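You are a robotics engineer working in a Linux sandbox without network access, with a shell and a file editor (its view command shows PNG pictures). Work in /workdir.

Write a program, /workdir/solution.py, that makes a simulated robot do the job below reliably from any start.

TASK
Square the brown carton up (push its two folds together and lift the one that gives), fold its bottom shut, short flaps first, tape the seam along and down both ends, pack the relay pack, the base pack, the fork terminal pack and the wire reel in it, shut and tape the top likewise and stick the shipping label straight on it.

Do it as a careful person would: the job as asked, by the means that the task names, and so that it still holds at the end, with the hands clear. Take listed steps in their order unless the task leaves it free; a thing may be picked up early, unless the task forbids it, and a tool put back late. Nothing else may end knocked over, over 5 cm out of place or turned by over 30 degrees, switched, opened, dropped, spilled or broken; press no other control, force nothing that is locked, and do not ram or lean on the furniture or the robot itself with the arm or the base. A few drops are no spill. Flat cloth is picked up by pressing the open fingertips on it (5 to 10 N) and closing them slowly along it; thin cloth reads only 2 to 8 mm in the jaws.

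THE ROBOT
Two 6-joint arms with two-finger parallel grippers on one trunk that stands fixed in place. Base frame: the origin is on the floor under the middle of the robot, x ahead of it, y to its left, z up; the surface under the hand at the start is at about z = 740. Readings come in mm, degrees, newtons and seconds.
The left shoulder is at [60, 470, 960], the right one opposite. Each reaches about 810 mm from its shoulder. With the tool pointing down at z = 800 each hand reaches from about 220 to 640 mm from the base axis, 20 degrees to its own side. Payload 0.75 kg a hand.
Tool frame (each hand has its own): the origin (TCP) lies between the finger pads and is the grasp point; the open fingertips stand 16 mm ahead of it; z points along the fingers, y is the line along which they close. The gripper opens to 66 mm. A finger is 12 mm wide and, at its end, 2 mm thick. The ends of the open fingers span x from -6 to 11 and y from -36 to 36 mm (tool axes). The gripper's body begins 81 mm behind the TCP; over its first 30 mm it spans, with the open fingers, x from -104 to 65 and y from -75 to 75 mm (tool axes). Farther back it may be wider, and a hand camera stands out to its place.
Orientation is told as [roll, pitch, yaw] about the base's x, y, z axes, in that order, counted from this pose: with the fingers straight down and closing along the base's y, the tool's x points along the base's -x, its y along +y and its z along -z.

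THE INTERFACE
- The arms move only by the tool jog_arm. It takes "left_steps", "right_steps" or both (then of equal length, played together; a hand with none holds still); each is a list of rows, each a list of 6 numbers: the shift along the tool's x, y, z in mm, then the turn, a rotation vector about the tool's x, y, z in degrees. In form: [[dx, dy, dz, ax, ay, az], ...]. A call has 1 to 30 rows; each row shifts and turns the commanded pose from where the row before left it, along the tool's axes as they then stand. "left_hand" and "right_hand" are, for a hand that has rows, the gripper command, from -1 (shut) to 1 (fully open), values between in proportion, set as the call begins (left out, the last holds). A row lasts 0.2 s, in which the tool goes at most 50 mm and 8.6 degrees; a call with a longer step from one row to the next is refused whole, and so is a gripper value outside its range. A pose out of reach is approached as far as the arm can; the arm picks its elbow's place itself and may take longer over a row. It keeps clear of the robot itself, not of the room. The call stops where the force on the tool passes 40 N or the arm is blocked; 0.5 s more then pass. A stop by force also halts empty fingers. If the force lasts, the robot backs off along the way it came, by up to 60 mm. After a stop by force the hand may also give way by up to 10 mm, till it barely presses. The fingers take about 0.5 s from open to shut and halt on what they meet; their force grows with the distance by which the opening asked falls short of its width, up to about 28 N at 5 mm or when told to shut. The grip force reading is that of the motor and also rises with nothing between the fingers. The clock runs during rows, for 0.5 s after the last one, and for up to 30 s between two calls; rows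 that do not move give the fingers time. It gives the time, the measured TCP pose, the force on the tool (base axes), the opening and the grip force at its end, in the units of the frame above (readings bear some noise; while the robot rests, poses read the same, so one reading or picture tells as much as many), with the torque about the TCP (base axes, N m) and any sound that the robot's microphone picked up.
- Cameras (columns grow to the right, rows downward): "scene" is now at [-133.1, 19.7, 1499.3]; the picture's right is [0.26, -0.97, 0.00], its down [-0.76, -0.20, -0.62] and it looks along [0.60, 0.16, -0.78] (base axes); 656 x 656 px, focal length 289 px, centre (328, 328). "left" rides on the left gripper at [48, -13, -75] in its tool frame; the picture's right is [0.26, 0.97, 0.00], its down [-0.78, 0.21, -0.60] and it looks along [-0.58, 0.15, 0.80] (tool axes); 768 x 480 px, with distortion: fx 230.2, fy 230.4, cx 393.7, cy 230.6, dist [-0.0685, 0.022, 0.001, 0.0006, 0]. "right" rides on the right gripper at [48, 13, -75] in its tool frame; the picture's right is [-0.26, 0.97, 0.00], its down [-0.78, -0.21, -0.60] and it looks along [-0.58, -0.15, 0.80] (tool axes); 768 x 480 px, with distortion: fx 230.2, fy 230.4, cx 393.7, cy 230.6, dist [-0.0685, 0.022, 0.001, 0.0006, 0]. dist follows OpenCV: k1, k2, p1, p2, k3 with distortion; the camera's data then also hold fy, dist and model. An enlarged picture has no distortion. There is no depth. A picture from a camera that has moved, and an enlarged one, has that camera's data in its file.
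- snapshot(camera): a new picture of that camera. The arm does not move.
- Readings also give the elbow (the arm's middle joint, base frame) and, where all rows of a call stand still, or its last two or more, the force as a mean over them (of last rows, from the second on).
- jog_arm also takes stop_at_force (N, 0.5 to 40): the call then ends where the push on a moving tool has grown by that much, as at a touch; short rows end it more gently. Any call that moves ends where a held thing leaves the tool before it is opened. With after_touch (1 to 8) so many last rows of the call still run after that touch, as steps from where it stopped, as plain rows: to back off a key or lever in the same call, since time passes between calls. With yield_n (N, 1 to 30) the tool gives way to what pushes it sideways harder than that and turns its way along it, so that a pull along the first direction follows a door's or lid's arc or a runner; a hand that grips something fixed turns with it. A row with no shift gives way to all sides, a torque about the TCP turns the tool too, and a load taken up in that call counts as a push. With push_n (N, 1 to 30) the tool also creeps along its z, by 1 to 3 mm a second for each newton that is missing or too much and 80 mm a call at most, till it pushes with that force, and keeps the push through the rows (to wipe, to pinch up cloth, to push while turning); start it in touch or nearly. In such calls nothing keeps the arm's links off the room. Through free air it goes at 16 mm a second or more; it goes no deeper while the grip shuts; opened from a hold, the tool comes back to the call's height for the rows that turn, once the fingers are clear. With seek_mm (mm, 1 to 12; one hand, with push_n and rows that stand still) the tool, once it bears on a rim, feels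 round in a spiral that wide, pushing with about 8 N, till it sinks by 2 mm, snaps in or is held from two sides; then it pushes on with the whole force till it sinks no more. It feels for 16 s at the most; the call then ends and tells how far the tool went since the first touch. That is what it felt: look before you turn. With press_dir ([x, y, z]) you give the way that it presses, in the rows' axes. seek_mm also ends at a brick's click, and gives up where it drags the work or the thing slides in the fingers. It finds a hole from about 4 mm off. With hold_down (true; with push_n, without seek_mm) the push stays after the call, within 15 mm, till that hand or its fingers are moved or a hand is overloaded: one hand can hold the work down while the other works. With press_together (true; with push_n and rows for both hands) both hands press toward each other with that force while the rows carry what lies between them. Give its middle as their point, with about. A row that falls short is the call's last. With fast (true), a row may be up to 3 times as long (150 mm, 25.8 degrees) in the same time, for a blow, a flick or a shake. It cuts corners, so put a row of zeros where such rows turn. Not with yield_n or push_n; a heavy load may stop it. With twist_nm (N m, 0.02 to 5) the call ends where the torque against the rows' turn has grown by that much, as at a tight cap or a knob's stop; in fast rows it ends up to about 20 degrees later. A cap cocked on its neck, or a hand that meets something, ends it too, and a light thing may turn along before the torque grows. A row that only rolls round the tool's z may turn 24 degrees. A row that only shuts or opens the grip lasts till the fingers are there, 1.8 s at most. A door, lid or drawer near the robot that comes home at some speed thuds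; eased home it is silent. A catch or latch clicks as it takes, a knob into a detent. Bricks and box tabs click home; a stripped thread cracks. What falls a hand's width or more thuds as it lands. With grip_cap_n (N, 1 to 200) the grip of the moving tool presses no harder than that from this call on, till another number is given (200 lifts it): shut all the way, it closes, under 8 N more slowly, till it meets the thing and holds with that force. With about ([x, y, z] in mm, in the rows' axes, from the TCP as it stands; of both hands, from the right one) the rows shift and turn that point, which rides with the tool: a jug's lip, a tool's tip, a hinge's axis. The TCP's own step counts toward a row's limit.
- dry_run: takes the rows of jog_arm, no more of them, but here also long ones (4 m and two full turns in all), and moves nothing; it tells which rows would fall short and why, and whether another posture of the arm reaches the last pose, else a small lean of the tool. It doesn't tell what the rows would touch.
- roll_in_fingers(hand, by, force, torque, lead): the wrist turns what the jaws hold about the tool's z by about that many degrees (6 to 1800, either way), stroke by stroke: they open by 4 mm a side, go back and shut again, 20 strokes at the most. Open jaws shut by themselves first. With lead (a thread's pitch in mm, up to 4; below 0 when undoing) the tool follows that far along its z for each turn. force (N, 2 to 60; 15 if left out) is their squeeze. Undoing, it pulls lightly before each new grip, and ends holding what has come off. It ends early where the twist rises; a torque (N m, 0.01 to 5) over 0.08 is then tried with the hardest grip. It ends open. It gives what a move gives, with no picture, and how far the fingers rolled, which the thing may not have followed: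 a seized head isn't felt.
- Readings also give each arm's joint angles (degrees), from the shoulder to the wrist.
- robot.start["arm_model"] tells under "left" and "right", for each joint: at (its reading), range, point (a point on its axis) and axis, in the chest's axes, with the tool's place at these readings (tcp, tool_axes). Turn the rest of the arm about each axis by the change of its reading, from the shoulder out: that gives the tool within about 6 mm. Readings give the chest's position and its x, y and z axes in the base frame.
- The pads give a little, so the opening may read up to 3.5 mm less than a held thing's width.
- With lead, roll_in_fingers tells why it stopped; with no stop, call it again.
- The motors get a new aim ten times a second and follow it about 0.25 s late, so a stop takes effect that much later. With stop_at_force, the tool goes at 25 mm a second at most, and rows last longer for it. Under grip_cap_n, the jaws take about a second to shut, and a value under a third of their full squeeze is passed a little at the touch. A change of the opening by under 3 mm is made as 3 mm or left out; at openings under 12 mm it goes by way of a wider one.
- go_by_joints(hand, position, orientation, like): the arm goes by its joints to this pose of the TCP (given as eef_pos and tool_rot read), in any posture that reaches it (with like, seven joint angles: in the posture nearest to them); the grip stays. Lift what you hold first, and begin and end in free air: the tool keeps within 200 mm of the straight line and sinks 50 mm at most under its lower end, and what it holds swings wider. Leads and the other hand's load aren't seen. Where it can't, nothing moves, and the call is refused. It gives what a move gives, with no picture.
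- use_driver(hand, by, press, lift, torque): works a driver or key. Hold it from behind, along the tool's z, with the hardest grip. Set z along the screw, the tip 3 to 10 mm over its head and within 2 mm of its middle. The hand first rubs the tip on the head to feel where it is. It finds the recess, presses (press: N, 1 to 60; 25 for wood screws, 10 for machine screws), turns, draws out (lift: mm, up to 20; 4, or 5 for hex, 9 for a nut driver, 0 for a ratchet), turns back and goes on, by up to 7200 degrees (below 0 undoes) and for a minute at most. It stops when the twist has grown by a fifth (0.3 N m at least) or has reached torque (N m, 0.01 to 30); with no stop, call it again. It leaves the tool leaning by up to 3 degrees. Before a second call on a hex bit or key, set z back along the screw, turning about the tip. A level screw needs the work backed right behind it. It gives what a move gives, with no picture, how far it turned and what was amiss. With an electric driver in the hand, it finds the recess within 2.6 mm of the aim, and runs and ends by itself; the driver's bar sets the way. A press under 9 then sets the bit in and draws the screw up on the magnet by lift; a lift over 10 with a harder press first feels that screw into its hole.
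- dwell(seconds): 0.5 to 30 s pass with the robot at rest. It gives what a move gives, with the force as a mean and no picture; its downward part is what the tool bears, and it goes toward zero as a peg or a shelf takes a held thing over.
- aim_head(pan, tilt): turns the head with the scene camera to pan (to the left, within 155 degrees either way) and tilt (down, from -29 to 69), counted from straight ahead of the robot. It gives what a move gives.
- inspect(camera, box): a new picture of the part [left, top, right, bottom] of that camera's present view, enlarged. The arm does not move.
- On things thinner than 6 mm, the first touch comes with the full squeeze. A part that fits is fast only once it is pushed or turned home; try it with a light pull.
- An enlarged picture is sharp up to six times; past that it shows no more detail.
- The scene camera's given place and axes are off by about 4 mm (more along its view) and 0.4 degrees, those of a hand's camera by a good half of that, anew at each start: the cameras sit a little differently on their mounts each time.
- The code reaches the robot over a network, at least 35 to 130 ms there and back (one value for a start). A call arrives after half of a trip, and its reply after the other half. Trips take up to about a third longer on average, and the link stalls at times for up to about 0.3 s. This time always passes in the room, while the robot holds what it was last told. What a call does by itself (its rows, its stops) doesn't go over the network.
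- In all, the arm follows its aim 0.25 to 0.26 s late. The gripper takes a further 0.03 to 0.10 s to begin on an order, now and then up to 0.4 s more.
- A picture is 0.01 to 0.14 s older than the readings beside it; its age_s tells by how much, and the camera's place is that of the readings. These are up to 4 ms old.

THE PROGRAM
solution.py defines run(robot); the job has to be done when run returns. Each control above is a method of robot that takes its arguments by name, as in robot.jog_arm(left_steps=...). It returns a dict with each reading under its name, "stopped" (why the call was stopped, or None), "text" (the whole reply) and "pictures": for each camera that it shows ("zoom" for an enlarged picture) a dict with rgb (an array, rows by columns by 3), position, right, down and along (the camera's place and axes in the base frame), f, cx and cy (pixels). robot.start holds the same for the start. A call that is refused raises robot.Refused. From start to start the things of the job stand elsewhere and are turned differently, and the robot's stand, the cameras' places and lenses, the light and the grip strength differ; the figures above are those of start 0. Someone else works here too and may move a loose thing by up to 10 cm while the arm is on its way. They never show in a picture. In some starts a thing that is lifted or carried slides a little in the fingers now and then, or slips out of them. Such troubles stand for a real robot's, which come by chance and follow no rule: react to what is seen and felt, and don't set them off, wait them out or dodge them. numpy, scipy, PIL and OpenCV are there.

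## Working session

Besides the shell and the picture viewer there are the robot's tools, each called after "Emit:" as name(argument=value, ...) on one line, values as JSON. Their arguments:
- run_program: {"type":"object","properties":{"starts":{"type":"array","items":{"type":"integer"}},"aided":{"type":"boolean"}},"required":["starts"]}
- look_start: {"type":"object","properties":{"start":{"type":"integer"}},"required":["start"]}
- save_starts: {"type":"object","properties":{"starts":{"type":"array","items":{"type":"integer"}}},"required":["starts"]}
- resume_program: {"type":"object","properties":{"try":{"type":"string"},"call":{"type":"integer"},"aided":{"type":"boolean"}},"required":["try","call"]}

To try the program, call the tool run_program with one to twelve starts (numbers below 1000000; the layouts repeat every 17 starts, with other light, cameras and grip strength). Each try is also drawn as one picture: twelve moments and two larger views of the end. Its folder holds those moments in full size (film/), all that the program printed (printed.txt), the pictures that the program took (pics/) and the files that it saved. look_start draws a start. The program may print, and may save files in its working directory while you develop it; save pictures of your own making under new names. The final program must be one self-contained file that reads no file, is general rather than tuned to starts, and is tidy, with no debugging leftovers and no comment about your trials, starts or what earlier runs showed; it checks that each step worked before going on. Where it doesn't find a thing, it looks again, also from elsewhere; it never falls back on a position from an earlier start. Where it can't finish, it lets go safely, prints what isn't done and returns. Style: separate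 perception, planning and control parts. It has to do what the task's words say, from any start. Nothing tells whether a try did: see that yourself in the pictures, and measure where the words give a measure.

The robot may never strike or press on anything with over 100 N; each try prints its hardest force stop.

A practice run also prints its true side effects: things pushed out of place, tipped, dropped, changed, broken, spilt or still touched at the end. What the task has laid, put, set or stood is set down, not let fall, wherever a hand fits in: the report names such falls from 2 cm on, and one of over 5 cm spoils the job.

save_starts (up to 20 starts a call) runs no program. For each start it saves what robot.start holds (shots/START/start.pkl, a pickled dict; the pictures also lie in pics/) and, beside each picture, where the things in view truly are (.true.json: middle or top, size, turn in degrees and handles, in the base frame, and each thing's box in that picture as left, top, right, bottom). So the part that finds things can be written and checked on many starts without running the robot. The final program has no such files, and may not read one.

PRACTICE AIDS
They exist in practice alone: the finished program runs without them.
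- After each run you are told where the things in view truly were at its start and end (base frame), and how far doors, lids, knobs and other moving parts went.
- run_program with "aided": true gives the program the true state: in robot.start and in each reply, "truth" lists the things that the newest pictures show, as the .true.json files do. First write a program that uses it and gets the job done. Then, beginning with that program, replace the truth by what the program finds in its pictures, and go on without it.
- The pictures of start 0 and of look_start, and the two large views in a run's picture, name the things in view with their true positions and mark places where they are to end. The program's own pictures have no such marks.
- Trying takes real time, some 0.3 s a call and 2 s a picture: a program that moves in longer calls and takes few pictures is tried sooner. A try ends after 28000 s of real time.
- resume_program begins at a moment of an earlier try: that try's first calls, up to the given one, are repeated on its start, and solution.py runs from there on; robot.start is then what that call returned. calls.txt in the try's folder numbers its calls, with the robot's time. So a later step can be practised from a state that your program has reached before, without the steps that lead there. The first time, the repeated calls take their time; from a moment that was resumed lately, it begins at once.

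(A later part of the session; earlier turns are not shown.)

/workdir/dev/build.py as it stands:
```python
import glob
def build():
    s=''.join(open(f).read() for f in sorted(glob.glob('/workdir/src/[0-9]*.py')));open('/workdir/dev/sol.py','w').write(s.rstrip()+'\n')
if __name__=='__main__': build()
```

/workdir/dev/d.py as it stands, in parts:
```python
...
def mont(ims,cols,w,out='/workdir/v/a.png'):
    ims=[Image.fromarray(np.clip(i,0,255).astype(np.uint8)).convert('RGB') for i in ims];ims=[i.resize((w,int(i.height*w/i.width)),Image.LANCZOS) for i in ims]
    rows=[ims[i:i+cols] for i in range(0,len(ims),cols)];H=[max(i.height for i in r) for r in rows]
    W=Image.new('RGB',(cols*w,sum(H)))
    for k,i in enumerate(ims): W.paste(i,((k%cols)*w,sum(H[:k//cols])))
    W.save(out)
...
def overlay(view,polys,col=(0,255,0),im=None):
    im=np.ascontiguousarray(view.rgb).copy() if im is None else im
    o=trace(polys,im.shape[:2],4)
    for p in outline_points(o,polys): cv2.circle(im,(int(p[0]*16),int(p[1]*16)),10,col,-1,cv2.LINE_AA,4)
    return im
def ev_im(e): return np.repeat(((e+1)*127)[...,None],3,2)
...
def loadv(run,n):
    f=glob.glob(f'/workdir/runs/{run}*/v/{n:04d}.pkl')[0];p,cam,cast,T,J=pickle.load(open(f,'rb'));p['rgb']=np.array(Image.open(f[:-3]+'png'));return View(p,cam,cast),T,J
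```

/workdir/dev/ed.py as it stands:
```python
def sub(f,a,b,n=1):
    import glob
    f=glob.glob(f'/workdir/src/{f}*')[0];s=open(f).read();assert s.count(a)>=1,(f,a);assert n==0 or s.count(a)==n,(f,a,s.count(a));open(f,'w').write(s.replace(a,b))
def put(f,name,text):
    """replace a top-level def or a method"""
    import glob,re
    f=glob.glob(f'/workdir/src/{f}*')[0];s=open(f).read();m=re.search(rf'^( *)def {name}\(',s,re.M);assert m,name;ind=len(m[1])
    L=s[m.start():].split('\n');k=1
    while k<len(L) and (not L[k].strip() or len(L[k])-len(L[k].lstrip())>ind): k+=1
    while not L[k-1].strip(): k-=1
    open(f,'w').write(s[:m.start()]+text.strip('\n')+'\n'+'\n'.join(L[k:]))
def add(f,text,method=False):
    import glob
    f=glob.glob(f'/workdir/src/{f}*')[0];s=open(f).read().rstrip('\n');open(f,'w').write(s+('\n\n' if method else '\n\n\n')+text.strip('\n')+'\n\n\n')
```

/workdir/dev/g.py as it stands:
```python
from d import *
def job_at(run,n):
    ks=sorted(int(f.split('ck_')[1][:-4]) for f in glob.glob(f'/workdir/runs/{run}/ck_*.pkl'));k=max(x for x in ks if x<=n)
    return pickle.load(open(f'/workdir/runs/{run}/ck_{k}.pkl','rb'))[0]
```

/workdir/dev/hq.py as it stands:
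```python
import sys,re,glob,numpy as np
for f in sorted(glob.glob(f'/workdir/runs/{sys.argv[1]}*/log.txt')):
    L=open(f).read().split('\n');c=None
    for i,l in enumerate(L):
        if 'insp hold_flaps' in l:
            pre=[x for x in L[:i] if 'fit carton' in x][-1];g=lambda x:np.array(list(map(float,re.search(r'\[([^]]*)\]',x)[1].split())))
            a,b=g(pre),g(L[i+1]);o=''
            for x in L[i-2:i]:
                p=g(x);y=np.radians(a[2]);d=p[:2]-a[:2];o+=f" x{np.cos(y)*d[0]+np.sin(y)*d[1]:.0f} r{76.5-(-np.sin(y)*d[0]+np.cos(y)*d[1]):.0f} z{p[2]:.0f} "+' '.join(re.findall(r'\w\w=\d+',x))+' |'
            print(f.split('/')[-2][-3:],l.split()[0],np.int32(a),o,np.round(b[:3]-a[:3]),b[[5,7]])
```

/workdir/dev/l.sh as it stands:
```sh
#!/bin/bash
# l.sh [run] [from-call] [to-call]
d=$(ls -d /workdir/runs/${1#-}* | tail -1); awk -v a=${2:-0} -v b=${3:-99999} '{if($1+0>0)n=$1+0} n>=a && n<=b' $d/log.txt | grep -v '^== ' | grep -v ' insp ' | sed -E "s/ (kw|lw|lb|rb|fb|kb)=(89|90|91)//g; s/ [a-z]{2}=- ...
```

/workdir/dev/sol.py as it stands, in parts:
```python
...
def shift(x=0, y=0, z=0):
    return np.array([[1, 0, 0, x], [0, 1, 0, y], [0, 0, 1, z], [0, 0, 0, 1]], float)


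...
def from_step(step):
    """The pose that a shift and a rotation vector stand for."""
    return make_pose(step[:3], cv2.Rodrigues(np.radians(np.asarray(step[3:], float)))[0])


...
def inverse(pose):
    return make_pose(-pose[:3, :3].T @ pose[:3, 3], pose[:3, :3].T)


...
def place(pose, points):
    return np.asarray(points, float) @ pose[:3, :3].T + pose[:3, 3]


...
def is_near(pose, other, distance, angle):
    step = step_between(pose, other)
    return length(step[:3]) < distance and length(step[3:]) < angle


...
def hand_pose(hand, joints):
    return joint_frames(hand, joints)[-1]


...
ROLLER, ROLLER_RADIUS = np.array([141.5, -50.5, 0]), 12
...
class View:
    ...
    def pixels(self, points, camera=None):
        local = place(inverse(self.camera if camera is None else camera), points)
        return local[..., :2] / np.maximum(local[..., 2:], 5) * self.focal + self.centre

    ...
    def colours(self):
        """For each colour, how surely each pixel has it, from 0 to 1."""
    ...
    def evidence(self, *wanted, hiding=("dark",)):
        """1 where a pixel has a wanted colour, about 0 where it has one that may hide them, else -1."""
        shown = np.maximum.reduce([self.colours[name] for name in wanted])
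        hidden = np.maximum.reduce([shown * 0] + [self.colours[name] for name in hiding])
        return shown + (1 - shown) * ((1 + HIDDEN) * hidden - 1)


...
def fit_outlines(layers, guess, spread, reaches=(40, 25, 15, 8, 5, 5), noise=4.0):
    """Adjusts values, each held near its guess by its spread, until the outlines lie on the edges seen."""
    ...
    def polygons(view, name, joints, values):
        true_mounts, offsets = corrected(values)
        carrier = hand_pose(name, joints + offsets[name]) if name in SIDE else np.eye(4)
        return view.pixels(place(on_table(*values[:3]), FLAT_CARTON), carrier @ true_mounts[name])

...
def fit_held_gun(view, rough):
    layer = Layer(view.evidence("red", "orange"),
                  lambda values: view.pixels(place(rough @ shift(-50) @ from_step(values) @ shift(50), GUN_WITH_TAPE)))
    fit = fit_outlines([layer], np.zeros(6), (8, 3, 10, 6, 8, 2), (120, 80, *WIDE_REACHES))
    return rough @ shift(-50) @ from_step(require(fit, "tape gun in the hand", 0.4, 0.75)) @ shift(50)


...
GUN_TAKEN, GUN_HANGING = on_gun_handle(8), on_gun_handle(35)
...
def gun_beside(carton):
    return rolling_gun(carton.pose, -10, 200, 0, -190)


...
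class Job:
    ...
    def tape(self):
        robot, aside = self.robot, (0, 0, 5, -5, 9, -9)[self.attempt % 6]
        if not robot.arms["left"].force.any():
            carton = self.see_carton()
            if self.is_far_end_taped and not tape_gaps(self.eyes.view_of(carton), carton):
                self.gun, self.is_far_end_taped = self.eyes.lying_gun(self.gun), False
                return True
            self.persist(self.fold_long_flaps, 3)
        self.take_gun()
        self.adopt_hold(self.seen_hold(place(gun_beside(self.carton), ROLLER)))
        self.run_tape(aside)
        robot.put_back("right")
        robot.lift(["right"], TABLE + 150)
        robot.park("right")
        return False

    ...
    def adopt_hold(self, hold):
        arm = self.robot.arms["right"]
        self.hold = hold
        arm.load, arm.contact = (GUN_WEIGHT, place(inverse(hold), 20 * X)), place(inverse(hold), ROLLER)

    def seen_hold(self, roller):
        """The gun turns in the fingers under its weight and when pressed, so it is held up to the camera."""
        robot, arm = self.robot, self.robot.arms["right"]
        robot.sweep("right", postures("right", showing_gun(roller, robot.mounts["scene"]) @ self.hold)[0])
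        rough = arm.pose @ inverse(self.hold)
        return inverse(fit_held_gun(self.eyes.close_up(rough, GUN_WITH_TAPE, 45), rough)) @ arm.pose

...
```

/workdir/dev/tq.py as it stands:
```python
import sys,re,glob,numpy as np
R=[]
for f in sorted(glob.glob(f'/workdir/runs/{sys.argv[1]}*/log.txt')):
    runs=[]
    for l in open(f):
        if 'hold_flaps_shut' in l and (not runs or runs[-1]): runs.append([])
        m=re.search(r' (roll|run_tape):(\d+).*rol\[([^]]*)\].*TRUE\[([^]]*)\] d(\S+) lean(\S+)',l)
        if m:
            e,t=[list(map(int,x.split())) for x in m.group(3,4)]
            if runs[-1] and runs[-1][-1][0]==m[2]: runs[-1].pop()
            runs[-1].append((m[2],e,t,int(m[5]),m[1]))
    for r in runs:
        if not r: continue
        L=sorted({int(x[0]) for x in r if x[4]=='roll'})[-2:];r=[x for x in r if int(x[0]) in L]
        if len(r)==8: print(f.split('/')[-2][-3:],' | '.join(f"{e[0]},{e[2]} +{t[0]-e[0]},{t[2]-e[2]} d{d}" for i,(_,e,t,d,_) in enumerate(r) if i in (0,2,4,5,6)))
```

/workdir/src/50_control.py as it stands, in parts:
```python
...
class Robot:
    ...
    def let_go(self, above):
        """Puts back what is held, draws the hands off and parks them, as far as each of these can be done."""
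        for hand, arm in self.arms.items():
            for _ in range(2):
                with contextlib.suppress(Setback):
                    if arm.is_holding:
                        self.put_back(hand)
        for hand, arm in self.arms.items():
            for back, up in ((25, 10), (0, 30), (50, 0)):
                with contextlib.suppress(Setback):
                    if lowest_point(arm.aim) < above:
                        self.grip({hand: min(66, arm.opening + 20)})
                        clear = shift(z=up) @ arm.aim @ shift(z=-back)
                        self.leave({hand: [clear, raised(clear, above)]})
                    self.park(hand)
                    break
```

```bash
cd /workdir/dev; cat > /tmp/t.py <<'E'
import sys;sys.path.insert(0,'/workdir/dev')
from d import *
ims=[]
for run,n in (('102_start105',369),('102_start112',237),('101_start113',278),('102_start104',253)):
    v,T,J=loadv(run,n)
    red, green, blue = np.moveaxis(np.float32((cv2.GaussianBlur(v.rgb, (0, 0), 0.8) + 3.0) / v.cast), -1, 0)
    warm, cold = np.log(red / green), np.log(blue / green)
    m=(v.colours['orange']>.5)&(v.colours['red']<.5)
    print(run,n,np.histogram((warm-cold)[m],np.arange(.6,2.3,.1))[0]//20, np.histogram(red[m],np.arange(0,1.6,.1))[0]//20)
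    ims+=[v.rgb,cv2.applyColorMap(np.uint8(np.clip((warm-cold)*128,0,255)),cv2.COLORMAP_JET)[...,::-1],ev_im(v.evidence('red','orange'))]
mont(ims,6,260)
E
python3 /tmp/t.py
```

```text
102_start105 369 [  0  58 125 147 283 149 167 113   3   1   0   0   0   0   0   0] [  0   0   0   1  21  46  67 110 103 194 406  98   0   0   0]
102_start112 237 [  0  56  90 126 146 242 192 123 104  36  14   5   2   1   0   0] [  0   0   0  26  71 100 185 163 353 241   1   0   0   0   0]
101_start113 278 [  0  43 126 104  83 125 371 259 106  90  39   2   1   0   0   0] [  0   0   0  31 106 111 104  76 145 321 401  55   0   0   0]
102_start104 253 [  0  45  76  91  66  78 256 227 165  21   2   1   0   0   0   0] [  0   0   1  14  54 109 171 189 314 173   4   0   0   0   0]
```

View /workdir/v/a.png

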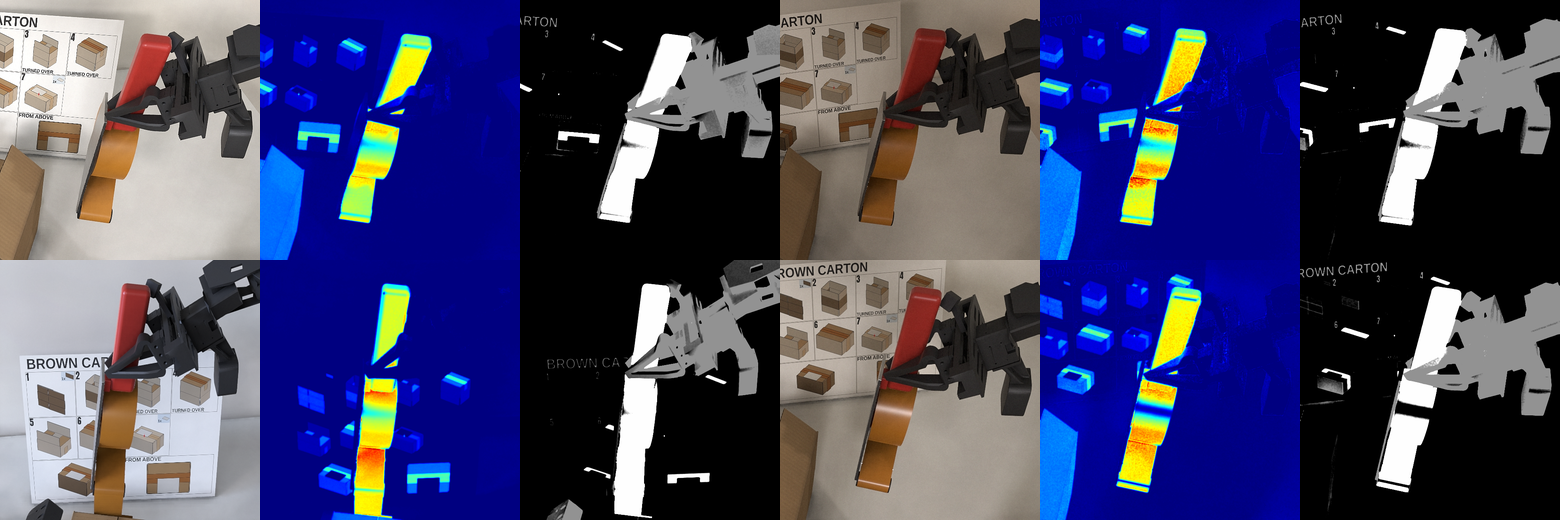

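```bash
cd /workdir/dev; cat > /tmp/t.py <<'E'
import sys;sys.path.insert(0,'/workdir/dev')
from g import *
ims=[]
for run,n in (('102_start105',369),('102_start112',237),('102_start104',253)):
    v,T,J=loadv(run,n)
    rough=hand_pose('right',J['right'])@inverse(GUN_HANGING)
    layer = Layer(v.evidence("red", "orange"), lambda values: v.pixels(place(rough @ shift(-50) @ from_step(values) @ shift(50), GUN_WITH_TAPE)))
    fit = fit_outlines([layer], np.zeros(6), (8, 3, 10, 6, 8, 2), (120, 80, *WIDE_REACHES));print(fit)
    im=overlay(v,layer.polygons(fit.values));im=overlay(v,layer.polygons(fit.values*0),(0,0,255),im)
    ims.append(im[40:620,150:480])
mont(ims,3,450)
E
python3 /tmp/t.py; grep -h "gun in the hand" /workdir/runs/102*/log.txt | awk '{print $(NF)}' | sort | tr '\n' ' '
```

```text
Fit(values=array([ 0.96,  2.56,  4.87, -5.05,  3.93,  6.15]), seen=np.float64(0.4811320754716981), agreement=np.float64(0.6938775510204082))
Fit(values=array([-1.04,  2.8 ,  0.49, -5.01,  1.88,  5.32]), seen=np.float64(0.5205479452054794), agreement=np.float64(0.7450980392156863))
Fit(values=array([1.89, 1.5 , 0.65, 1.3 , 1.13, 1.04]), seen=np.float64(0.5432692307692307), agreement=np.float64(0.8828125))
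0.68 0.69 0.75 0.80 0.80 0.81 0.82 0.83 0.84 0.84 0.85 0.85 0.86 0.86 0.87 0.87 0.87 0.87 0.88 0.88 0.88 0.88 0.88 0.88 0.88 0.88 0.88 0.88 0.88 0.89 0.89 0.89 0.89 0.89 0.89 0.89 0.90 0.90 0.90 0.90 0.90 0.90 0.91 0.91 0.91 0.91 0.91 0.91 0.92 0.92 0.93 0.96 expected expected expected 
```

View /workdir/v/a.png

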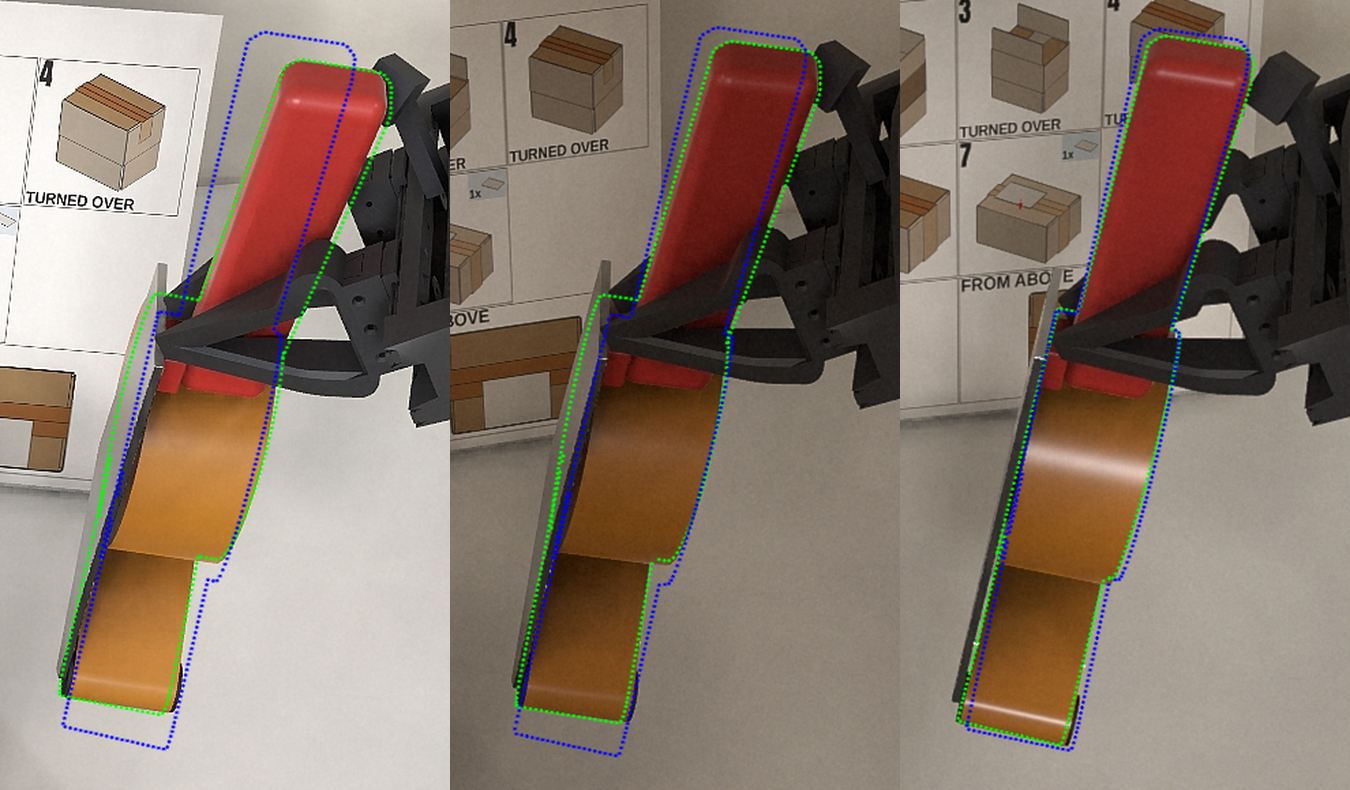

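```bash
cd /workdir; cat > /tmp/e.py <<'E'
import sys;sys.path.insert(0,'/workdir/dev')
from ed import *
sub('35','"tape gun in the hand", 0.4, 0.75','"tape gun in the hand", 0.35, 0.6')
sub('60','''        self.adopt_hold(self.seen_hold(place(gun_beside(self.carton), ROLLER)))
        self.run_tape''','''        for _ in range(2):
            self.adopt_hold(self.seen_hold(place(gun_beside(self.carton), ROLLER)))
            if is_near(self.hold, GUN_HANGING, 10, 6):
                break
        self.run_tape''')
E
python3 /tmp/e.py; python3 dev/build.py; sed -i 's/hold_flaps_shut/take_gun/g' dev/tp.py dev/tq.py dev/hq.py; cat dev/tp.py; bash dev/l.sh 102_start118 455 480 | cut -c1-170; ls runs/102_start118/v | grep png | awk -F. '$1>455 && $1<510' | tr '\n' ' '
```

```text
"""tape summary per taping: est/true y and z at stroke ends"""
import sys,re,glob
for f in sorted(glob.glob(f'/workdir/runs/{sys.argv[1]}*/log.txt')):
    runs=[];last=None
    for l in open(f):
        if 'take_gun' in l and (not runs or runs[-1]): runs.append([])
        m=re.search(r' (roll|run_tape):(\d+).*rol\[([^]]*)\].*TRUE\[([^]]*)\] d(\S+) lean(\S+)',l)
        if m:
            e,t=[list(map(int,x.split())) for x in m.group(3,4)];h=''.join(w[0] for w in re.findall('rip|snap|thud',l))
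            if runs[-1] and runs[-1][-1][0]==m[2]: h=runs[-1].pop()[5]+h
            runs[-1].append((m[2],e,t,m[5],m[6],h,m[1]))
    for r in runs:
        if not r: continue
        L=sorted({int(x[0]) for x in r if x[6]=='roll'})[-2:];r=[x for x in r if int(x[0]) in L]
        print(f.split('/')[-2][-3:],' | '.join(f"{t[0]},{t[2]} y{e[1]}/{t[1]} d{d} {ln.split('/')[1]}° {h}".strip() for _,e,t,d,ln,h,_ in r))
455 t1028 jog_ pack:2216  l[361  -5  74] o51 ft=-42 kt=-41
456 t1031 jog_ pack:2218  l[359  -3  22] o51 ft=-42 kt=-41
457 t1033 jog_ pack:2221  l[359  -3  22] o60 ft=-42 kt=-41
458 t1035 jog_ pack:2224  l[348   1  64] o60 ft=-42 kt=-41
459 t1039 jog_ pack:2225  l[335 193 219] o60 ft=-42 kt=-41
   fit carton [312.2   1.1   2.4  89.8   0.1 -41.4  -2.6 -43.2] 0.72 1.00
   fit green pack [357.7  -6.8  92.2] 0.70 1.00
   fit carton [312.2   1.1   2.4  89.8   0.1 -41.4  -2.6 -43.1] 0.71 1.00
   fit red pack [537.2 320.2  -3.1] 0.08 0.90
   fit red pack [537.  318.2   0.1] 0.07 0.80
466 t1043 aim_ find_item:1894  ft=-42 kt=-41
467 t1043 snap find_item:1894  C[315 -77 792] y-178 t90 ft=-42 kt=-41 taken
   fit red pack [538.3 318.1   0.1] 0.18 1.00
470 t1046 aim_ find_item:1894  C[315 -77 792] y-178 t90 ft=-42 kt=-41
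471 t1046 snap find_item:1894  C[315 -77 792] y-178 t90 ft=-42 kt=-41 taken
SETBACK nothing red is in view
473 t1048 jog_ back_off:1853  l[334 193 219] o66 C[315 -77 792] y-178 t90 ft=-42 kt=-41
474 t1050 jog_ back_off:1853  l[334 198 281] o66 C[315 -77 792] y-178 t90 ft=-42 kt=-41
   fit carton [312.2   1.1   2.3  89.8   0.2 -41.4  -2.6 -43.1] 0.71 1.00
   fit red pack [537.3 318.1  -0.1] 1.00 1.00
480 t1058 jog_ take_item:1902  l[538 318  87] o66 C[315 -77 792] y-178 t90 kt=-41
0460.png 0461.png 0462.png 0463.png 0464.png 0465.png 0468.png 0469.png 0472.png 0477.png 0478.png 0482.png 0491.png 0492.png 0493.png 0494.png 0498.png 
```

```bash
cd /workdir; timeout 500 python3 dev/fake.py 8 4 2>&1 | tail -8 | cut -c1-250
```

```text
Traceback (most recent call last):
  File "/workdir/dev/fake.py", line 50, in <module>
    for r in Pool(4).imap(one,[int(a) for a in sys.argv[1:]] or range(17)): print(r[:420])
             ~~~~~~~~~~~~^^^^^^^^^^^^^^^^^^^^^^^^^^^^^^^^^^^^^^^^^^^^^^^^^
AttributeError: 'int' object has no attribute 'evidence'
```

```bash
cd /workdir; cat dev/fake.py
```

```text
"""kinematic dry run of the whole job on all layouts"""
from ts import *
import traceback
from multiprocessing import Pool
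def one(s):
    b,label,gun,flat,items=layout(s);log={};cur=['']
    class L: start=pickle.load(open(f'/workdir/shots/{s}/start.pkl','rb'))
    job=Job(L);R=job.robot;E=job.eyes;R.mounts['scene']=shift(-133,0,1499)
    def where():
        f=sys._getframe()
        while not isinstance(f.f_locals.get('self'),Job): f=f.f_back
        return f'{cur[0]}.{f.f_code.co_name}:{f.f_lineno}'
    def note(k,v): k=where()+k;log[k]=min(log.get(k,99),round(v))
    def check(h,j):
        P=hand_pose(h,j);c=clearance([P],hand_cloud(40),job.fixed[:2]+job.fixed[4:])
        if c<8 and 'label' not in where(): note(h[0]+' clr',c)
    def follow(tracks,grip=None,starts=None,**o):
        for h,w in (grip or {}).items():
            R.arms[h].opening=max(w,3)
            if w: R.arms[h].unload()
        for h,t in tracks.items():
            a=R.arms[h];J=np.array([a.goal]+[j for j,_ in t]);a.goal,a.force=t[-1];a.read_joints=a.goal
            if sys._getframe(1).f_code.co_name=='move' and np.abs(J[:,4]).min()<9: note(h[0]+' q5',np.abs(J[:,4]).min())
            m=min(map(joint_margin,J))
            if m<10: note(h[0]+' lim',m)
            for j in J[::3]: check(h,j)
        return 'rip'
    def swing(h,route,splits=2):
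        a=R.arms[h]
        for j in route:
            for k in np.linspace(a.goal,j,8): check(h,k)
            a.goal=a.read_joints=j;a.force=np.zeros(3)
    def take(h,*a,**k): R.arms[h].taken_at=R.arms[h].goal
    R.follow,R.swing,R.take,R.wait=follow,swing,take,lambda s:0
    for a in R.arms.values(): a.goal=a.read_joints=PARKED
    job.bench,job.label,job.gun,job.sleeve,job.items=b,label,gun,Sleeve(flat,2),items
    E.item=lambda n,g,c,e:Thing(e,ITEMS[n].size);E.sleeve=E.carton=E.lying_gun=E.fed_label=lambda e:e;E.close_up=E.view_of=lambda *a:0;E.is_label_fed=lambda l:False
    sol.fit_held_gun=lambda v,r:r;sol.has_given=lambda *a:1;sol.tape_gaps=lambda *a:0;sol.fit_stuck_label=lambda v,c:c.rim@LABEL_PLACE
    o=''
    for i,(name,step,n) in enumerate(job.steps()):
        if not i: continue
        cur[0]=i
        try:
            for job.attempt in range(n):
                if step(): break
            else: o+=f' EXHAUSTED {name}'
        except Setback as e: o+=f' FAIL {name}: {e} '+' '.join(f'{f.name}:{f.lineno}' for f in traceback.extract_tb(e.__traceback__)[1:3]);break
    return f'{s}{o} '+' | '.join(f'{k}={v}' for k,v in log.items())
if __name__=='__main__':
    for r in Pool(4).imap(one,[int(a) for a in sys.argv[1:]] or range(17)): print(r[:420])
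```

Emit:
run_program(starts=[108,110,111,123,136,130,131,133,135,137,122,124], aided=true)

```text
start 108: the program ran to its end; ended at 1357 s after 554 calls; force stops 0; side effects: none; picture: runs/103_start108/film.png
truly, at the start (base frame, mm): relay pack middle [360.0, 25.0, 759.0], turned 49.0 degrees; brown carton inside top [458.0, -202.0, 818.0], turned -120.0 degrees; base pack middle [394.0, 216.0, 757.0], turned 76.0 degrees; fork terminal pack middle [479.0, 27.0, 755.0], turned 42.0 degrees; wire reel middle [345.0, -131.0, 758.0], turned 85.0 degrees; shipping label middle [596.0, 54.0, 815.0], turned -84.0 degrees; brown carton back bottom flap middle [345.0, -311.0, 751.0], turned to 0.0 degrees (shut 90.0, open 0.0); brown carton right bottom flap middle [331.0, -343.0, 744.0], turned to -0.0 degrees (shut 90.0, open 0.0); brown carton front bottom flap middle [420.0, -180.0, 742.0], turned to 0.0 degrees (shut 90.0, open 0.0); brown carton back wall middle [422.0, -355.0, 751.0], turned to 178.0 degrees (shut 90.0, open 0.0); brown carton left bottom flap middle [440.0, -152.0, 748.0], turned to 0.0 degrees (shut 90.0, open 0.0); brown carton left wall middle [514.0, -194.0, 748.0], turned to 2.0 degrees (shut 90.0, open 0.0); brown carton back top flap middle [500.0, -399.0, 751.0], turned to 0.0 degrees (shut 90.0, open 0.0); brown carton front top flap middle [574.0, -268.0, 742.0], turned to 0.0 degrees (shut 90.0, open 0.0); brown carton left top flap middle [588.0, -236.0, 748.0], turned to 0.0 degrees (shut 90.0, open 0.0); label feeder middle [622.0, 56.0, 777.0], turned -84.0 degrees
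truly, at the end (base frame, mm): brown carton middle [349.0, -135.0, 792.0], turned 160.0 degrees; relay pack middle [349.0, -57.0, 765.0], turned -19.0 degrees; base pack middle [417.0, -81.0, 764.0], turned -20.0 degrees; fork terminal pack middle [388.0, -36.0, 797.0], turned -19.0 degrees; shipping label middle [385.0, -33.0, 845.0], turned -108.0 degrees; red tape gun middle [540.0, -596.0, 769.0], turned -12.0 degrees
truly, parts that move: brown carton back bottom flap turns from 90 (shut) to 0 (open) degrees: 0 at the start, -0.1 to 90.4 on the way, 90 at the end; brown carton right bottom flap turns from 90 (shut) to 0 (open) degrees: -0 at the start, -0.1 to 147.3 on the way, 89.7 at the end; brown carton front bottom flap turns from 90 (shut) to 0 (open) degrees: 0 at the start, -0.3 to 90.5 on the way, 90 at the end; brown carton back wall turns from 90 (shut) to 0 (open) degrees: 178 at the start, 45 to 178 on the way, 90.7 at the end; brown carton left bottom flap turns from 90 (shut) to 0 (open) degrees: 0 at the start, 0 to 147.6 on the way, 89.7 at the end; brown carton left wall turns from 90 (shut) to 0 (open) degrees: 2 at the start, 2 to 135 on the way, 89.3 at the end; brown carton back top flap turns from 90 (shut) to 0 (open) degrees: 0 at the start, -73.1 to 90.3 on the way, 90.3 at the end; brown carton front top flap turns from 90 (shut) to 0 (open) degrees: 0 at the start, -72 to 90.3 on the way, 90.3 at the end
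setback 359 something slipped from the fingers pack:2254 move:1658 follow:1630
DONE
0:0, 1:82,94,108,120,137, 2:143,149,155,164,170, 3:171,199, 4:200, 5:213,233, 6:234,248, 7:249, 8:264,313, 9:316, 10:328,348, 11:349,363,377, 12:379,393, 13:395,408, 14:410,427, 15:429,445, 16:446,459, 17:460, 18:476,523, 19:526, 20:543, end 554 1455s

start 110: the program ran to its end; ended at 1386 s after 567 calls; force stops 0; side effects: spares carton front bottom is still touched; spares gun is still touched; picture: runs/103_start110/film.png
truly, at the start (base frame, mm): brown carton middle [481.0, -288.0, 742.0], turned -61.0 degrees; relay pack middle [367.0, -64.0, 759.0], turned -46.0 degrees; brown carton inside top [442.0, -309.0, 818.0], turned -61.0 degrees; base pack middle [334.0, 59.0, 757.0], turned 152.0 degrees; fork terminal pack middle [491.0, -82.0, 755.0], turned -110.0 degrees; wire reel middle [426.0, 81.0, 758.0], turned -173.0 degrees; shipping label middle [606.0, -61.0, 815.0], turned -92.0 degrees; brown carton left bottom flap middle [390.0, -298.0, 748.0], turned to 0.0 degrees (shut 90.0, open 0.0); brown carton front bottom flap middle [403.0, -331.0, 742.0], turned to 0.0 degrees (shut 90.0, open 0.0); brown carton left wall middle [464.0, -257.0, 748.0], turned to 2.0 degrees (shut 90.0, open 0.0); brown carton back bottom flap middle [475.0, -462.0, 751.0], turned to 0.0 degrees (shut 90.0, open 0.0); brown carton left top flap middle [539.0, -216.0, 748.0], turned to 0.0 degrees (shut 90.0, open 0.0); brown carton back wall middle [553.0, -419.0, 751.0], turned to 178.0 degrees (shut 90.0, open 0.0); brown carton front top flap middle [559.0, -245.0, 742.0], turned to 0.0 degrees (shut 90.0, open 0.0); brown carton back top flap middle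 [631.0, -376.0, 751.0], turned to -0.0 degrees (shut 90.0, open 0.0); red tape gun middle [510.0, -655.0, 769.0], turned 13.0 degrees
truly, at the end (base frame, mm): brown carton middle [326.0, -134.0, 866.0], turned -33.0 degrees; relay pack middle [502.0, 233.0, 759.0], turned -91.0 degrees; brown carton inside top [368.0, -70.0, 911.0], turned -33.0 degrees; base pack middle [396.0, 229.0, 757.0], turned 89.0 degrees; fork terminal pack middle [598.0, 233.0, 755.0], turned 90.0 degrees; wire reel middle [312.0, 231.0, 758.0], turned -173.0 degrees; shipping label middle [606.0, -61.0, 815.0], turned -92.0 degrees; brown carton left bottom flap middle [307.0, -31.0, 913.0], turned to 90.5 degrees (shut 90.0, open 0.0); brown carton back bottom flap middle [392.0, -39.0, 917.0], turned to 90.3 degrees (shut 90.0, open 0.0); brown carton front bottom flap middle [347.0, -102.0, 917.0], turned to 90.4 degrees (shut 90.0, open 0.0); red tape gun middle [353.0, -44.0, 1041.0], turned -28.0 degrees; brown carton left wall middle [276.0, -10.0, 866.0], turned to 88.7 degrees (shut 90.0, open 0.0); brown carton back wall middle [413.0, -7.0, 866.0], turned to 91.3 degrees (shut 90.0, open 0.0); brown carton right bottom flap middle [432.0, -110.0, 913.0], turned to 90.5 degrees (shut 90.0, open 0.0); brown carton left top flap middle [276.0, -10.0, 782.0], turned to 0.0 degrees (shut 90.0, open 0.0); brown carton right wall middle [463.0, -131.0, 866.0], turned to 88.7 degrees (shut 90.0, open 0.0)
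truly, parts that move: brown carton left bottom flap turns from 90 (shut) to 0 (open) degrees: 0 at the start, 0 to 143.1 on the way, 90.5 at the end; brown carton front bottom flap turns from 90 (shut) to 0 (open) degrees: 0 at the start, -1.4 to 90.5 on the way, 90.4 at the end; brown carton left wall turns from 90 (shut) to 0 (open) degrees: 2 at the start, 2 to 135 on the way, 88.7 at the end; brown carton back bottom flap turns from 90 (shut) to 0 (open) degrees: 0 at the start, -1.4 to 90.5 on the way, 90.3 at the end; brown carton left top flap turns from 90 (shut) to 0 (open) degrees: 0 at the start, 0 to 0 on the way, 0 at the end; brown carton back wall turns from 90 (shut) to 0 (open) degrees: 178 at the start, 45 to 178 on the way, 91.3 at the end; brown carton front top flap turns from 90 (shut) to 0 (open) degrees: 0 at the start, -0.6 to 5.6 on the way, 1.3 at the end; brown carton back top flap turns from 90 (shut) to 0 (open) degrees: -0 at the start, -0.9 to 1.8 on the way, 0.7 at the end
setback 279 no tape was laid on the seam tape:2137 run_tape:2195
setback 334 no tape was laid on the seam tape:2137 run_tape:2195
setback 391 no tape was laid on the seam tape:2137 run_tape:2195
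setback 449 no tape was laid on the seam tape:2137 run_tape:2195
setback 507 no tape was laid on the seam tape:2137 run_tape:2195
setback 567 no tape was laid on the seam tape:2137 run_tape:2195
GAVE UP taping the bottom 
0:0, 1:80,92,104,116,130,143, 2:149,155,161, 3:162,190, 4:191, 5:203,223, 6:224,237, 7:238, 8:254,294,349,407,465,523, end 567 1531s

start 111: the program ran to its end; ended at 1736 s after 764 calls; force stops 0; side effects: none; picture: runs/103_start111/film.png
truly, at the start (base frame, mm): brown carton middle [319.0, -131.0, 742.0], turned -85.0 degrees; relay pack middle [319.0, 125.0, 759.0], turned 112.0 degrees; brown carton inside top [275.0, -135.0, 818.0], turned -85.0 degrees; base pack middle [349.0, 268.0, 757.0], turned -25.0 degrees; fork terminal pack middle [437.0, 69.0, 755.0], turned -109.0 degrees; wire reel middle [583.0, -3.0, 758.0], turned -156.0 degrees; shipping label middle [556.0, 141.0, 815.0], turned -88.0 degrees; label feeder middle [582.0, 142.0, 777.0], turned -88.0 degrees; brown carton back wall middle [333.0, -280.0, 751.0], turned to 178.0 degrees (shut 90.0, open 0.0); brown carton back top flap middle [422.0, -271.0, 751.0], turned to 0.0 degrees (shut 90.0, open 0.0); brown carton back bottom flap middle [245.0, -288.0, 751.0], turned to 0.0 degrees (shut 90.0, open 0.0); brown carton front top flap middle [407.0, -122.0, 742.0], turned to 0.0 degrees (shut 90.0, open 0.0); brown carton left wall middle [316.0, -96.0, 748.0], turned to 2.0 degrees (shut 90.0, open 0.0); brown carton left top flap middle [400.0, -88.0, 748.0], turned to 0.0 degrees (shut 90.0, open 0.0); brown carton front bottom flap middle [231.0, -139.0, 742.0], turned to 0.0 degrees (shut 90.0, open 0.0); brown carton left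 bottom flap middle [231.0, -104.0, 748.0], turned to 0.0 degrees (shut 90.0, open 0.0)
truly, at the end (base frame, mm): brown carton middle [329.0, -81.0, 866.0], turned 14.0 degrees; relay pack middle [346.0, 386.0, 759.0], turned 90.0 degrees; brown carton inside top [311.0, -7.0, 911.0], turned 14.0 degrees; base pack middle [277.0, 319.0, 757.0], turned -90.0 degrees; fork terminal pack middle [419.0, 314.0, 755.0], turned -91.0 degrees; wire reel middle [477.0, 378.0, 758.0], turned -128.0 degrees; shipping label middle [556.0, 141.0, 815.0], turned -88.0 degrees; red tape gun middle [434.0, -565.0, 769.0], turned 26.0 degrees
truly, parts that move: brown carton back wall turns from 90 (shut) to 0 (open) degrees: 178 at the start, 45 to 178 on the way, 91.3 at the end; brown carton back top flap turns from 90 (shut) to 0 (open) degrees: 0 at the start, -2.8 to 1.9 on the way, 0.1 at the end; brown carton back bottom flap turns from 90 (shut) to 0 (open) degrees: 0 at the start, 0 to 90.4 on the way, 89.7 at the end; brown carton front top flap turns from 90 (shut) to 0 (open) degrees: 0 at the start, -1.3 to 6.7 on the way, 0.5 at the end; brown carton left wall turns from 90 (shut) to 0 (open) degrees: 2 at the start, 2 to 135 on the way, 88.7 at the end; brown carton left top flap turns from 90 (shut) to 0 (open) degrees: 0 at the start, 0 to 0.7 on the way, 0.7 at the end; brown carton front bottom flap turns from 90 (shut) to 0 (open) degrees: 0 at the start, 0 to 90.6 on the way, 90.4 at the end; brown carton left bottom flap turns from 90 (shut) to 0 (open) degrees: 0 at the start, 0 to 148.1 on the way, 91.7 at the end
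setback 126 the wire reel was moved make_room:1953 take_item:1937
setback 139 the wire reel was moved make_room:1953 take_item:1937
setback 322 a hand did not get along its way tape:2137 run_tape:2202 sweep:1663
setback 385 a hand did not get along its way tape:2137 run_tape:2202 sweep:1663
setback 562 no tape was laid on the seam tape:2137 run_tape:2195
GAVE UP taping the bottom no tape was laid on the seam
0:0, 1:82,94,106,118,130,143,160,174, 2:180,187, 3:188,215, 4:216, 5:230,250, 6:251,265, 7:266, 8:281,334,397,464,524,578,641,702, end 764 1943s

start 123: the program ran to its end; ended at 1343 s after 572 calls; force stops 0; side effects: none; picture: runs/103_start123/film.png
truly, at the start (base frame, mm): brown carton middle [414.0, -238.0, 742.0], turned -99.0 degrees; relay pack middle [636.0, -118.0, 759.0], turned 175.0 degrees; brown carton inside top [370.0, -230.0, 818.0], turned -99.0 degrees; base pack middle [348.0, 24.0, 757.0], turned -43.0 degrees; fork terminal pack middle [461.0, -66.0, 755.0], turned -109.0 degrees; wire reel middle [461.0, 164.0, 758.0], turned -27.0 degrees; shipping label middle [587.0, 10.0, 815.0], turned -91.0 degrees; brown carton back wall middle [389.0, -386.0, 751.0], turned to 178.0 degrees (shut 90.0, open 0.0); brown carton back top flap middle [477.0, -400.0, 751.0], turned to 0.0 degrees (shut 90.0, open 0.0); brown carton left wall middle [419.0, -203.0, 748.0], turned to 2.0 degrees (shut 90.0, open 0.0); brown carton front top flap middle [501.0, -252.0, 742.0], turned to 0.0 degrees (shut 90.0, open 0.0); brown carton left top flap middle [503.0, -217.0, 748.0], turned to 0.0 degrees (shut 90.0, open 0.0); brown carton back bottom flap middle [301.0, -371.0, 751.0], turned to 0.0 degrees (shut 90.0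, open 0.0); brown carton front bottom flap middle [326.0, -223.0, 742.0], turned to 0.0 degrees (shut 90.0, open 0.0); brown carton left bottom flap middle [336.0, -189.0, 748.0], turned to 0.0 degrees (shut 90.0, open 0.0); label feeder middle [613.0, 10.0, 777.0], turned -91.0 degrees
truly, at the end (base frame, mm): brown carton middle [349.0, -135.0, 792.0], turned 159.0 degrees; relay pack middle [346.0, -61.0, 765.0], turned -20.0 degrees; fork terminal pack middle [389.0, -37.0, 797.0], turned 161.0 degrees; wire reel middle [359.0, -99.0, 800.0], turned -136.0 degrees; shipping label middle [387.0, -35.0, 845.0], turned -111.0 degrees
truly, parts that move: brown carton back wall turns from 90 (shut) to 0 (open) degrees: 178 at the start, 45 to 178 on the way, 90.7 at the end; brown carton back top flap turns from 90 (shut) to 0 (open) degrees: 0 at the start, -72.1 to 90.3 on the way, 90.3 at the end; brown carton left wall turns from 90 (shut) to 0 (open) degrees: 2 at the start, 2 to 135 on the way, 89.3 at the end; brown carton front top flap turns from 90 (shut) to 0 (open) degrees: 0 at the start, -72.5 to 90.4 on the way, 90.3 at the end; brown carton left top flap turns from 90 (shut) to 0 (open) degrees: 0 at the start, -1.1 to 138.8 on the way, 90 at the end; brown carton back bottom flap turns from 90 (shut) to 0 (open) degrees: 0 at the start, -1.5 to 90.3 on the way, 90 at the end; brown carton front bottom flap turns from 90 (shut) to 0 (open) degrees: 0 at the start, -1.5 to 90.4 on the way, 90 at the end; brown carton left bottom flap turns from 90 (shut) to 0 (open) degrees: 0 at the start, 0 to 146.1 on the way, 89.7 at the end
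DONE
0:0, 1:80,92,104,119,135,148,161,175, 2:181,187,193, 3:194,221, 4:222, 5:235,255, 6:256,270, 7:271, 8:287,339, 9:342, 10:355,375, 11:376,392, 12:394,407, 13:409,423, 14:431,445, 15:447,463, 16:464,477, 17:478, 18:493,541, 19:544, 20:561, end 572 1446s

start 136: the program ran to its end; ended at 909 s after 418 calls; force stops 0; side effects: none; picture: runs/103_start136/film.png
truly, at the start (base frame, mm): brown carton middle [361.0, -85.0, 742.0], turned -67.0 degrees; relay pack middle [320.0, 122.0, 759.0], turned -98.0 degrees; brown carton inside top [320.0, -102.0, 818.0], turned -67.0 degrees; base pack middle [352.0, 351.0, 757.0], turned 74.0 degrees; fork terminal pack middle [435.0, 147.0, 755.0], turned -51.0 degrees; wire reel middle [389.0, 238.0, 758.0], turned 102.0 degrees; shipping label middle [569.0, 158.0, 815.0], turned -100.0 degrees; brown carton left wall middle [348.0, -52.0, 748.0], turned to 2.0 degrees (shut 90.0, open 0.0); brown carton left bottom flap middle [269.0, -85.0, 748.0], turned to 0.0 degrees (shut 90.0, open 0.0); brown carton front bottom flap middle [279.0, -119.0, 742.0], turned to 0.0 degrees (shut 90.0, open 0.0); brown carton left top flap middle [426.0, -20.0, 748.0], turned to 0.0 degrees (shut 90.0, open 0.0); brown carton front top flap middle [443.0, -51.0, 742.0], turned to 0.0 degrees (shut 90.0, open 0.0); brown carton back wall middle [419.0, -223.0, 751.0], turned to 178.0 degrees (shut 90.0, open 0.0); brown carton back bottom flap middle [336.0, -257.0, 751.0], turned to 0.0 degrees (shut 90.0, open 0.0); brown carton back top flap middle [501.0, -189.0, 751.0], turned to 0.0 degrees (shut 90.0, open 0.0); label feeder middle [595.0, 153.0, 777.0], turned -100.0 degrees
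truly, at the end (base frame, mm): brown carton middle [311.0, -72.0, 792.0], turned -178.0 degrees; relay pack middle [280.0, -9.0, 766.0], turned -177.0 degrees; base pack middle [351.0, -7.0, 764.0], turned 2.0 degrees; fork terminal pack middle [305.0, 26.0, 798.0], turned -178.0 degrees; wire reel middle [264.0, 321.0, 758.0], turned 102.0 degrees; shipping label middle [569.0, 158.0, 815.0], turned -100.0 degrees; brown carton back top flap middle [304.0, 107.0, 871.0], turned to -42.4 degrees (shut 90.0, open 0.0); brown carton back wall middle [305.0, 81.0, 792.0], turned to 90.9 degrees (shut 90.0, open 0.0); brown carton back bottom flap middle [306.0, 43.0, 742.0], turned to 90.3 degrees (shut 90.0, open 0.0); brown carton right top flap middle [196.0, 1.0, 877.0], turned to -0.0 degrees (shut 90.0, open 0.0); brown carton right wall middle [196.0, 2.0, 792.0], turned to 89.1 degrees (shut 90.0, open 0.0); brown carton left bottom flap middle [382.0, 6.0, 746.0], turned to 90.0 degrees (shut 90.0, open 0.0); brown carton left top flap middle [420.0, 8.0, 877.0], turned to 0.0 degrees (shut 90.0, open 0.0); brown carton left wall middle [420.0, 8.0, 792.0], turned to 89.1 degrees (shut 90.0, open 0.0); brown carton front bottom flap middle [310.0, -34.0, 742.0], turned to 90.3 degrees (shut 90.0, open 0.0); red tape gun middle [463.0, -498.0, 769.0], turned 9.0 degrees
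truly, parts that move: brown carton left wall turns from 90 (shut) to 0 (open) degrees: 2 at the start, 2 to 135 on the way, 89.1 at the end; brown carton left bottom flap turns from 90 (shut) to 0 (open) degrees: 0 at the start, 0 to 147.7 on the way, 90 at the end; brown carton front bottom flap turns from 90 (shut) to 0 (open) degrees: 0 at the start, -1.4 to 90.6 on the way, 90.3 at the end; brown carton left top flap turns from 90 (shut) to 0 (open) degrees: 0 at the start, 0 to 0 on the way, 0 at the end; brown carton front top flap turns from 90 (shut) to 0 (open) degrees: 0 at the start, -72.3 to 4.3 on the way, -41.8 at the end; brown carton back wall turns from 90 (shut) to 0 (open) degrees: 178 at the start, 45 to 178 on the way, 90.9 at the end; brown carton back bottom flap turns from 90 (shut) to 0 (open) degrees: 0 at the start, -1.4 to 90.5 on the way, 90.3 at the end; brown carton back top flap turns from 90 (shut) to 0 (open) degrees: 0 at the start, -73.3 to 1.2 on the way, -42.4 at the end
setback 367 the wire reel was moved pack:2253 take_item:1937
setback 377 the wire reel was moved pack:2253 take_item:1937
setback 387 the wire reel was moved pack:2253 take_item:1937
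setback 397 the wire reel was moved pack:2253 take_item:1937
setback 407 the wire reel was moved pack:2253 take_item:1937
setback 418 the wire reel was moved pack:2253 take_item:1937
GAVE UP packing the wire reel 
0:0, 1:82,94,107,121, 2:127,134, 3:135,160, 4:161, 5:175,195, 6:196,210, 7:211, 8:227,277, 9:280, 10:292,312, 11:313,327, 12:329,342, 13:344,358, 14:360,371,381,391,401,411, end 418 996s

start 130: the program ran to its end; ended at 692 s after 357 calls; force stops 0; side effects: spares gun is still touched; picture: runs/103_start130/film.png
truly, at the start (base frame, mm): brown carton middle [383.0, -163.0, 742.0], turned -88.0 degrees; relay pack middle [385.0, 180.0, 759.0], turned -170.0 degrees; brown carton inside top [338.0, -165.0, 818.0], turned -88.0 degrees; base pack middle [305.0, 193.0, 757.0], turned -1.0 degrees; fork terminal pack middle [342.0, 51.0, 755.0], turned -112.0 degrees; wire reel middle [492.0, 17.0, 758.0], turned 99.0 degrees; shipping label middle [509.0, 136.0, 815.0], turned -75.0 degrees; brown carton left bottom flap middle [297.0, -131.0, 748.0], turned to 0.0 degrees (shut 90.0, open 0.0); brown carton front bottom flap middle [294.0, -166.0, 742.0], turned to 0.0 degrees (shut 90.0, open 0.0); brown carton left wall middle [382.0, -128.0, 748.0], turned to 2.0 degrees (shut 90.0, open 0.0); brown carton back bottom flap middle [298.0, -316.0, 751.0], turned to 0.0 degrees (shut 90.0, open 0.0); brown carton left top flap middle [467.0, -126.0, 748.0], turned to 0.0 degrees (shut 90.0, open 0.0); label feeder middle [534.0, 143.0, 777.0], turned -75.0 degrees; brown carton front top flap middle [472.0, -161.0, 742.0], turned to 0.0 degrees (shut 90.0, open 0.0); brown carton back wall middle [387.0, -313.0, 751.0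], turned to 178.0 degrees (shut 90.0, open 0.0); brown carton back top flap middle [476.0, -310.0, 751.0], turned to 0.0 degrees (shut 90.0, open 0.0)
truly, at the end (base frame, mm): brown carton middle [278.0, -98.0, 866.0], turned -39.0 degrees; relay pack middle [389.0, 314.0, 759.0], turned -91.0 degrees; brown carton inside top [326.0, -39.0, 911.0], turned -39.0 degrees; base pack middle [287.0, 316.0, 757.0], turned -90.0 degrees; fork terminal pack middle [483.0, 310.0, 755.0], turned -91.0 degrees; wire reel middle [564.0, 312.0, 758.0], turned -171.0 degrees; shipping label middle [509.0, 136.0, 815.0], turned -75.0 degrees; brown carton front bottom flap middle [302.0, -69.0, 917.0], turned to 90.3 degrees (shut 90.0, open 0.0); red tape gun middle [246.0, -367.0, 811.0], turned -13.0 degrees; brown carton left bottom flap middle [270.0, 5.0, 913.0], turned to 90.0 degrees (shut 90.0, open 0.0); brown carton right bottom flap middle [386.0, -86.0, 913.0], turned to 90.0 degrees (shut 90.0, open 0.0); brown carton back bottom flap middle [354.0, -12.0, 917.0], turned to 90.3 degrees (shut 90.0, open 0.0); brown carton front top flap middle [277.0, -99.0, 778.0], turned to -1.4 degrees (shut 90.0, open 0.0); brown carton left wall middle [241.0, 30.0, 866.0], turned to 88.2 degrees (shut 90.0, open 0.0); brown carton right wall middle [415.0, -111.0, 866.0], turned to 88.2 degrees (shut 90.0, open 0.0)
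truly, parts that move: brown carton left bottom flap turns from 90 (shut) to 0 (open) degrees: 0 at the start, 0 to 147.2 on the way, 90 at the end; brown carton front bottom flap turns from 90 (shut) to 0 (open) degrees: 0 at the start, -1 to 90.4 on the way, 90.3 at the end; brown carton left wall turns from 90 (shut) to 0 (open) degrees: 2 at the start, 2 to 135 on the way, 88.2 at the end; brown carton back bottom flap turns from 90 (shut) to 0 (open) degrees: 0 at the start, -0.7 to 90.3 on the way, 90.3 at the end; brown carton left top flap turns from 90 (shut) to 0 (open) degrees: 0 at the start, 0 to 0 on the way, -0 at the end; brown carton front top flap turns from 90 (shut) to 0 (open) degrees: 0 at the start, -1.4 to 7.1 on the way, -1.4 at the end; brown carton back wall turns from 90 (shut) to 0 (open) degrees: 178 at the start, 45 to 178 on the way, 91.9 at the end; brown carton back top flap turns from 90 (shut) to 0 (open) degrees: 0 at the start, -0.1 to 3 on the way, 2 at the end
setback 278 a hand did not get along its way tape:2137 run_tape:2202 sweep:1663
setback 297 the tape gun is not seen as expected tape:2129 lying_gun:1812 find:1789
setback 312 the tape gun is not seen as expected tape:2129 lying_gun:1812 find:1789
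setback 327 the tape gun is not seen as expected tape:2129 lying_gun:1812 find:1789
setback 342 the tape gun is not seen as expected tape:2129 lying_gun:1812 find:1789
setback 357 the tape gun is not seen as expected tape:2129 lying_gun:1812 find:1789
GAVE UP taping the bottom 
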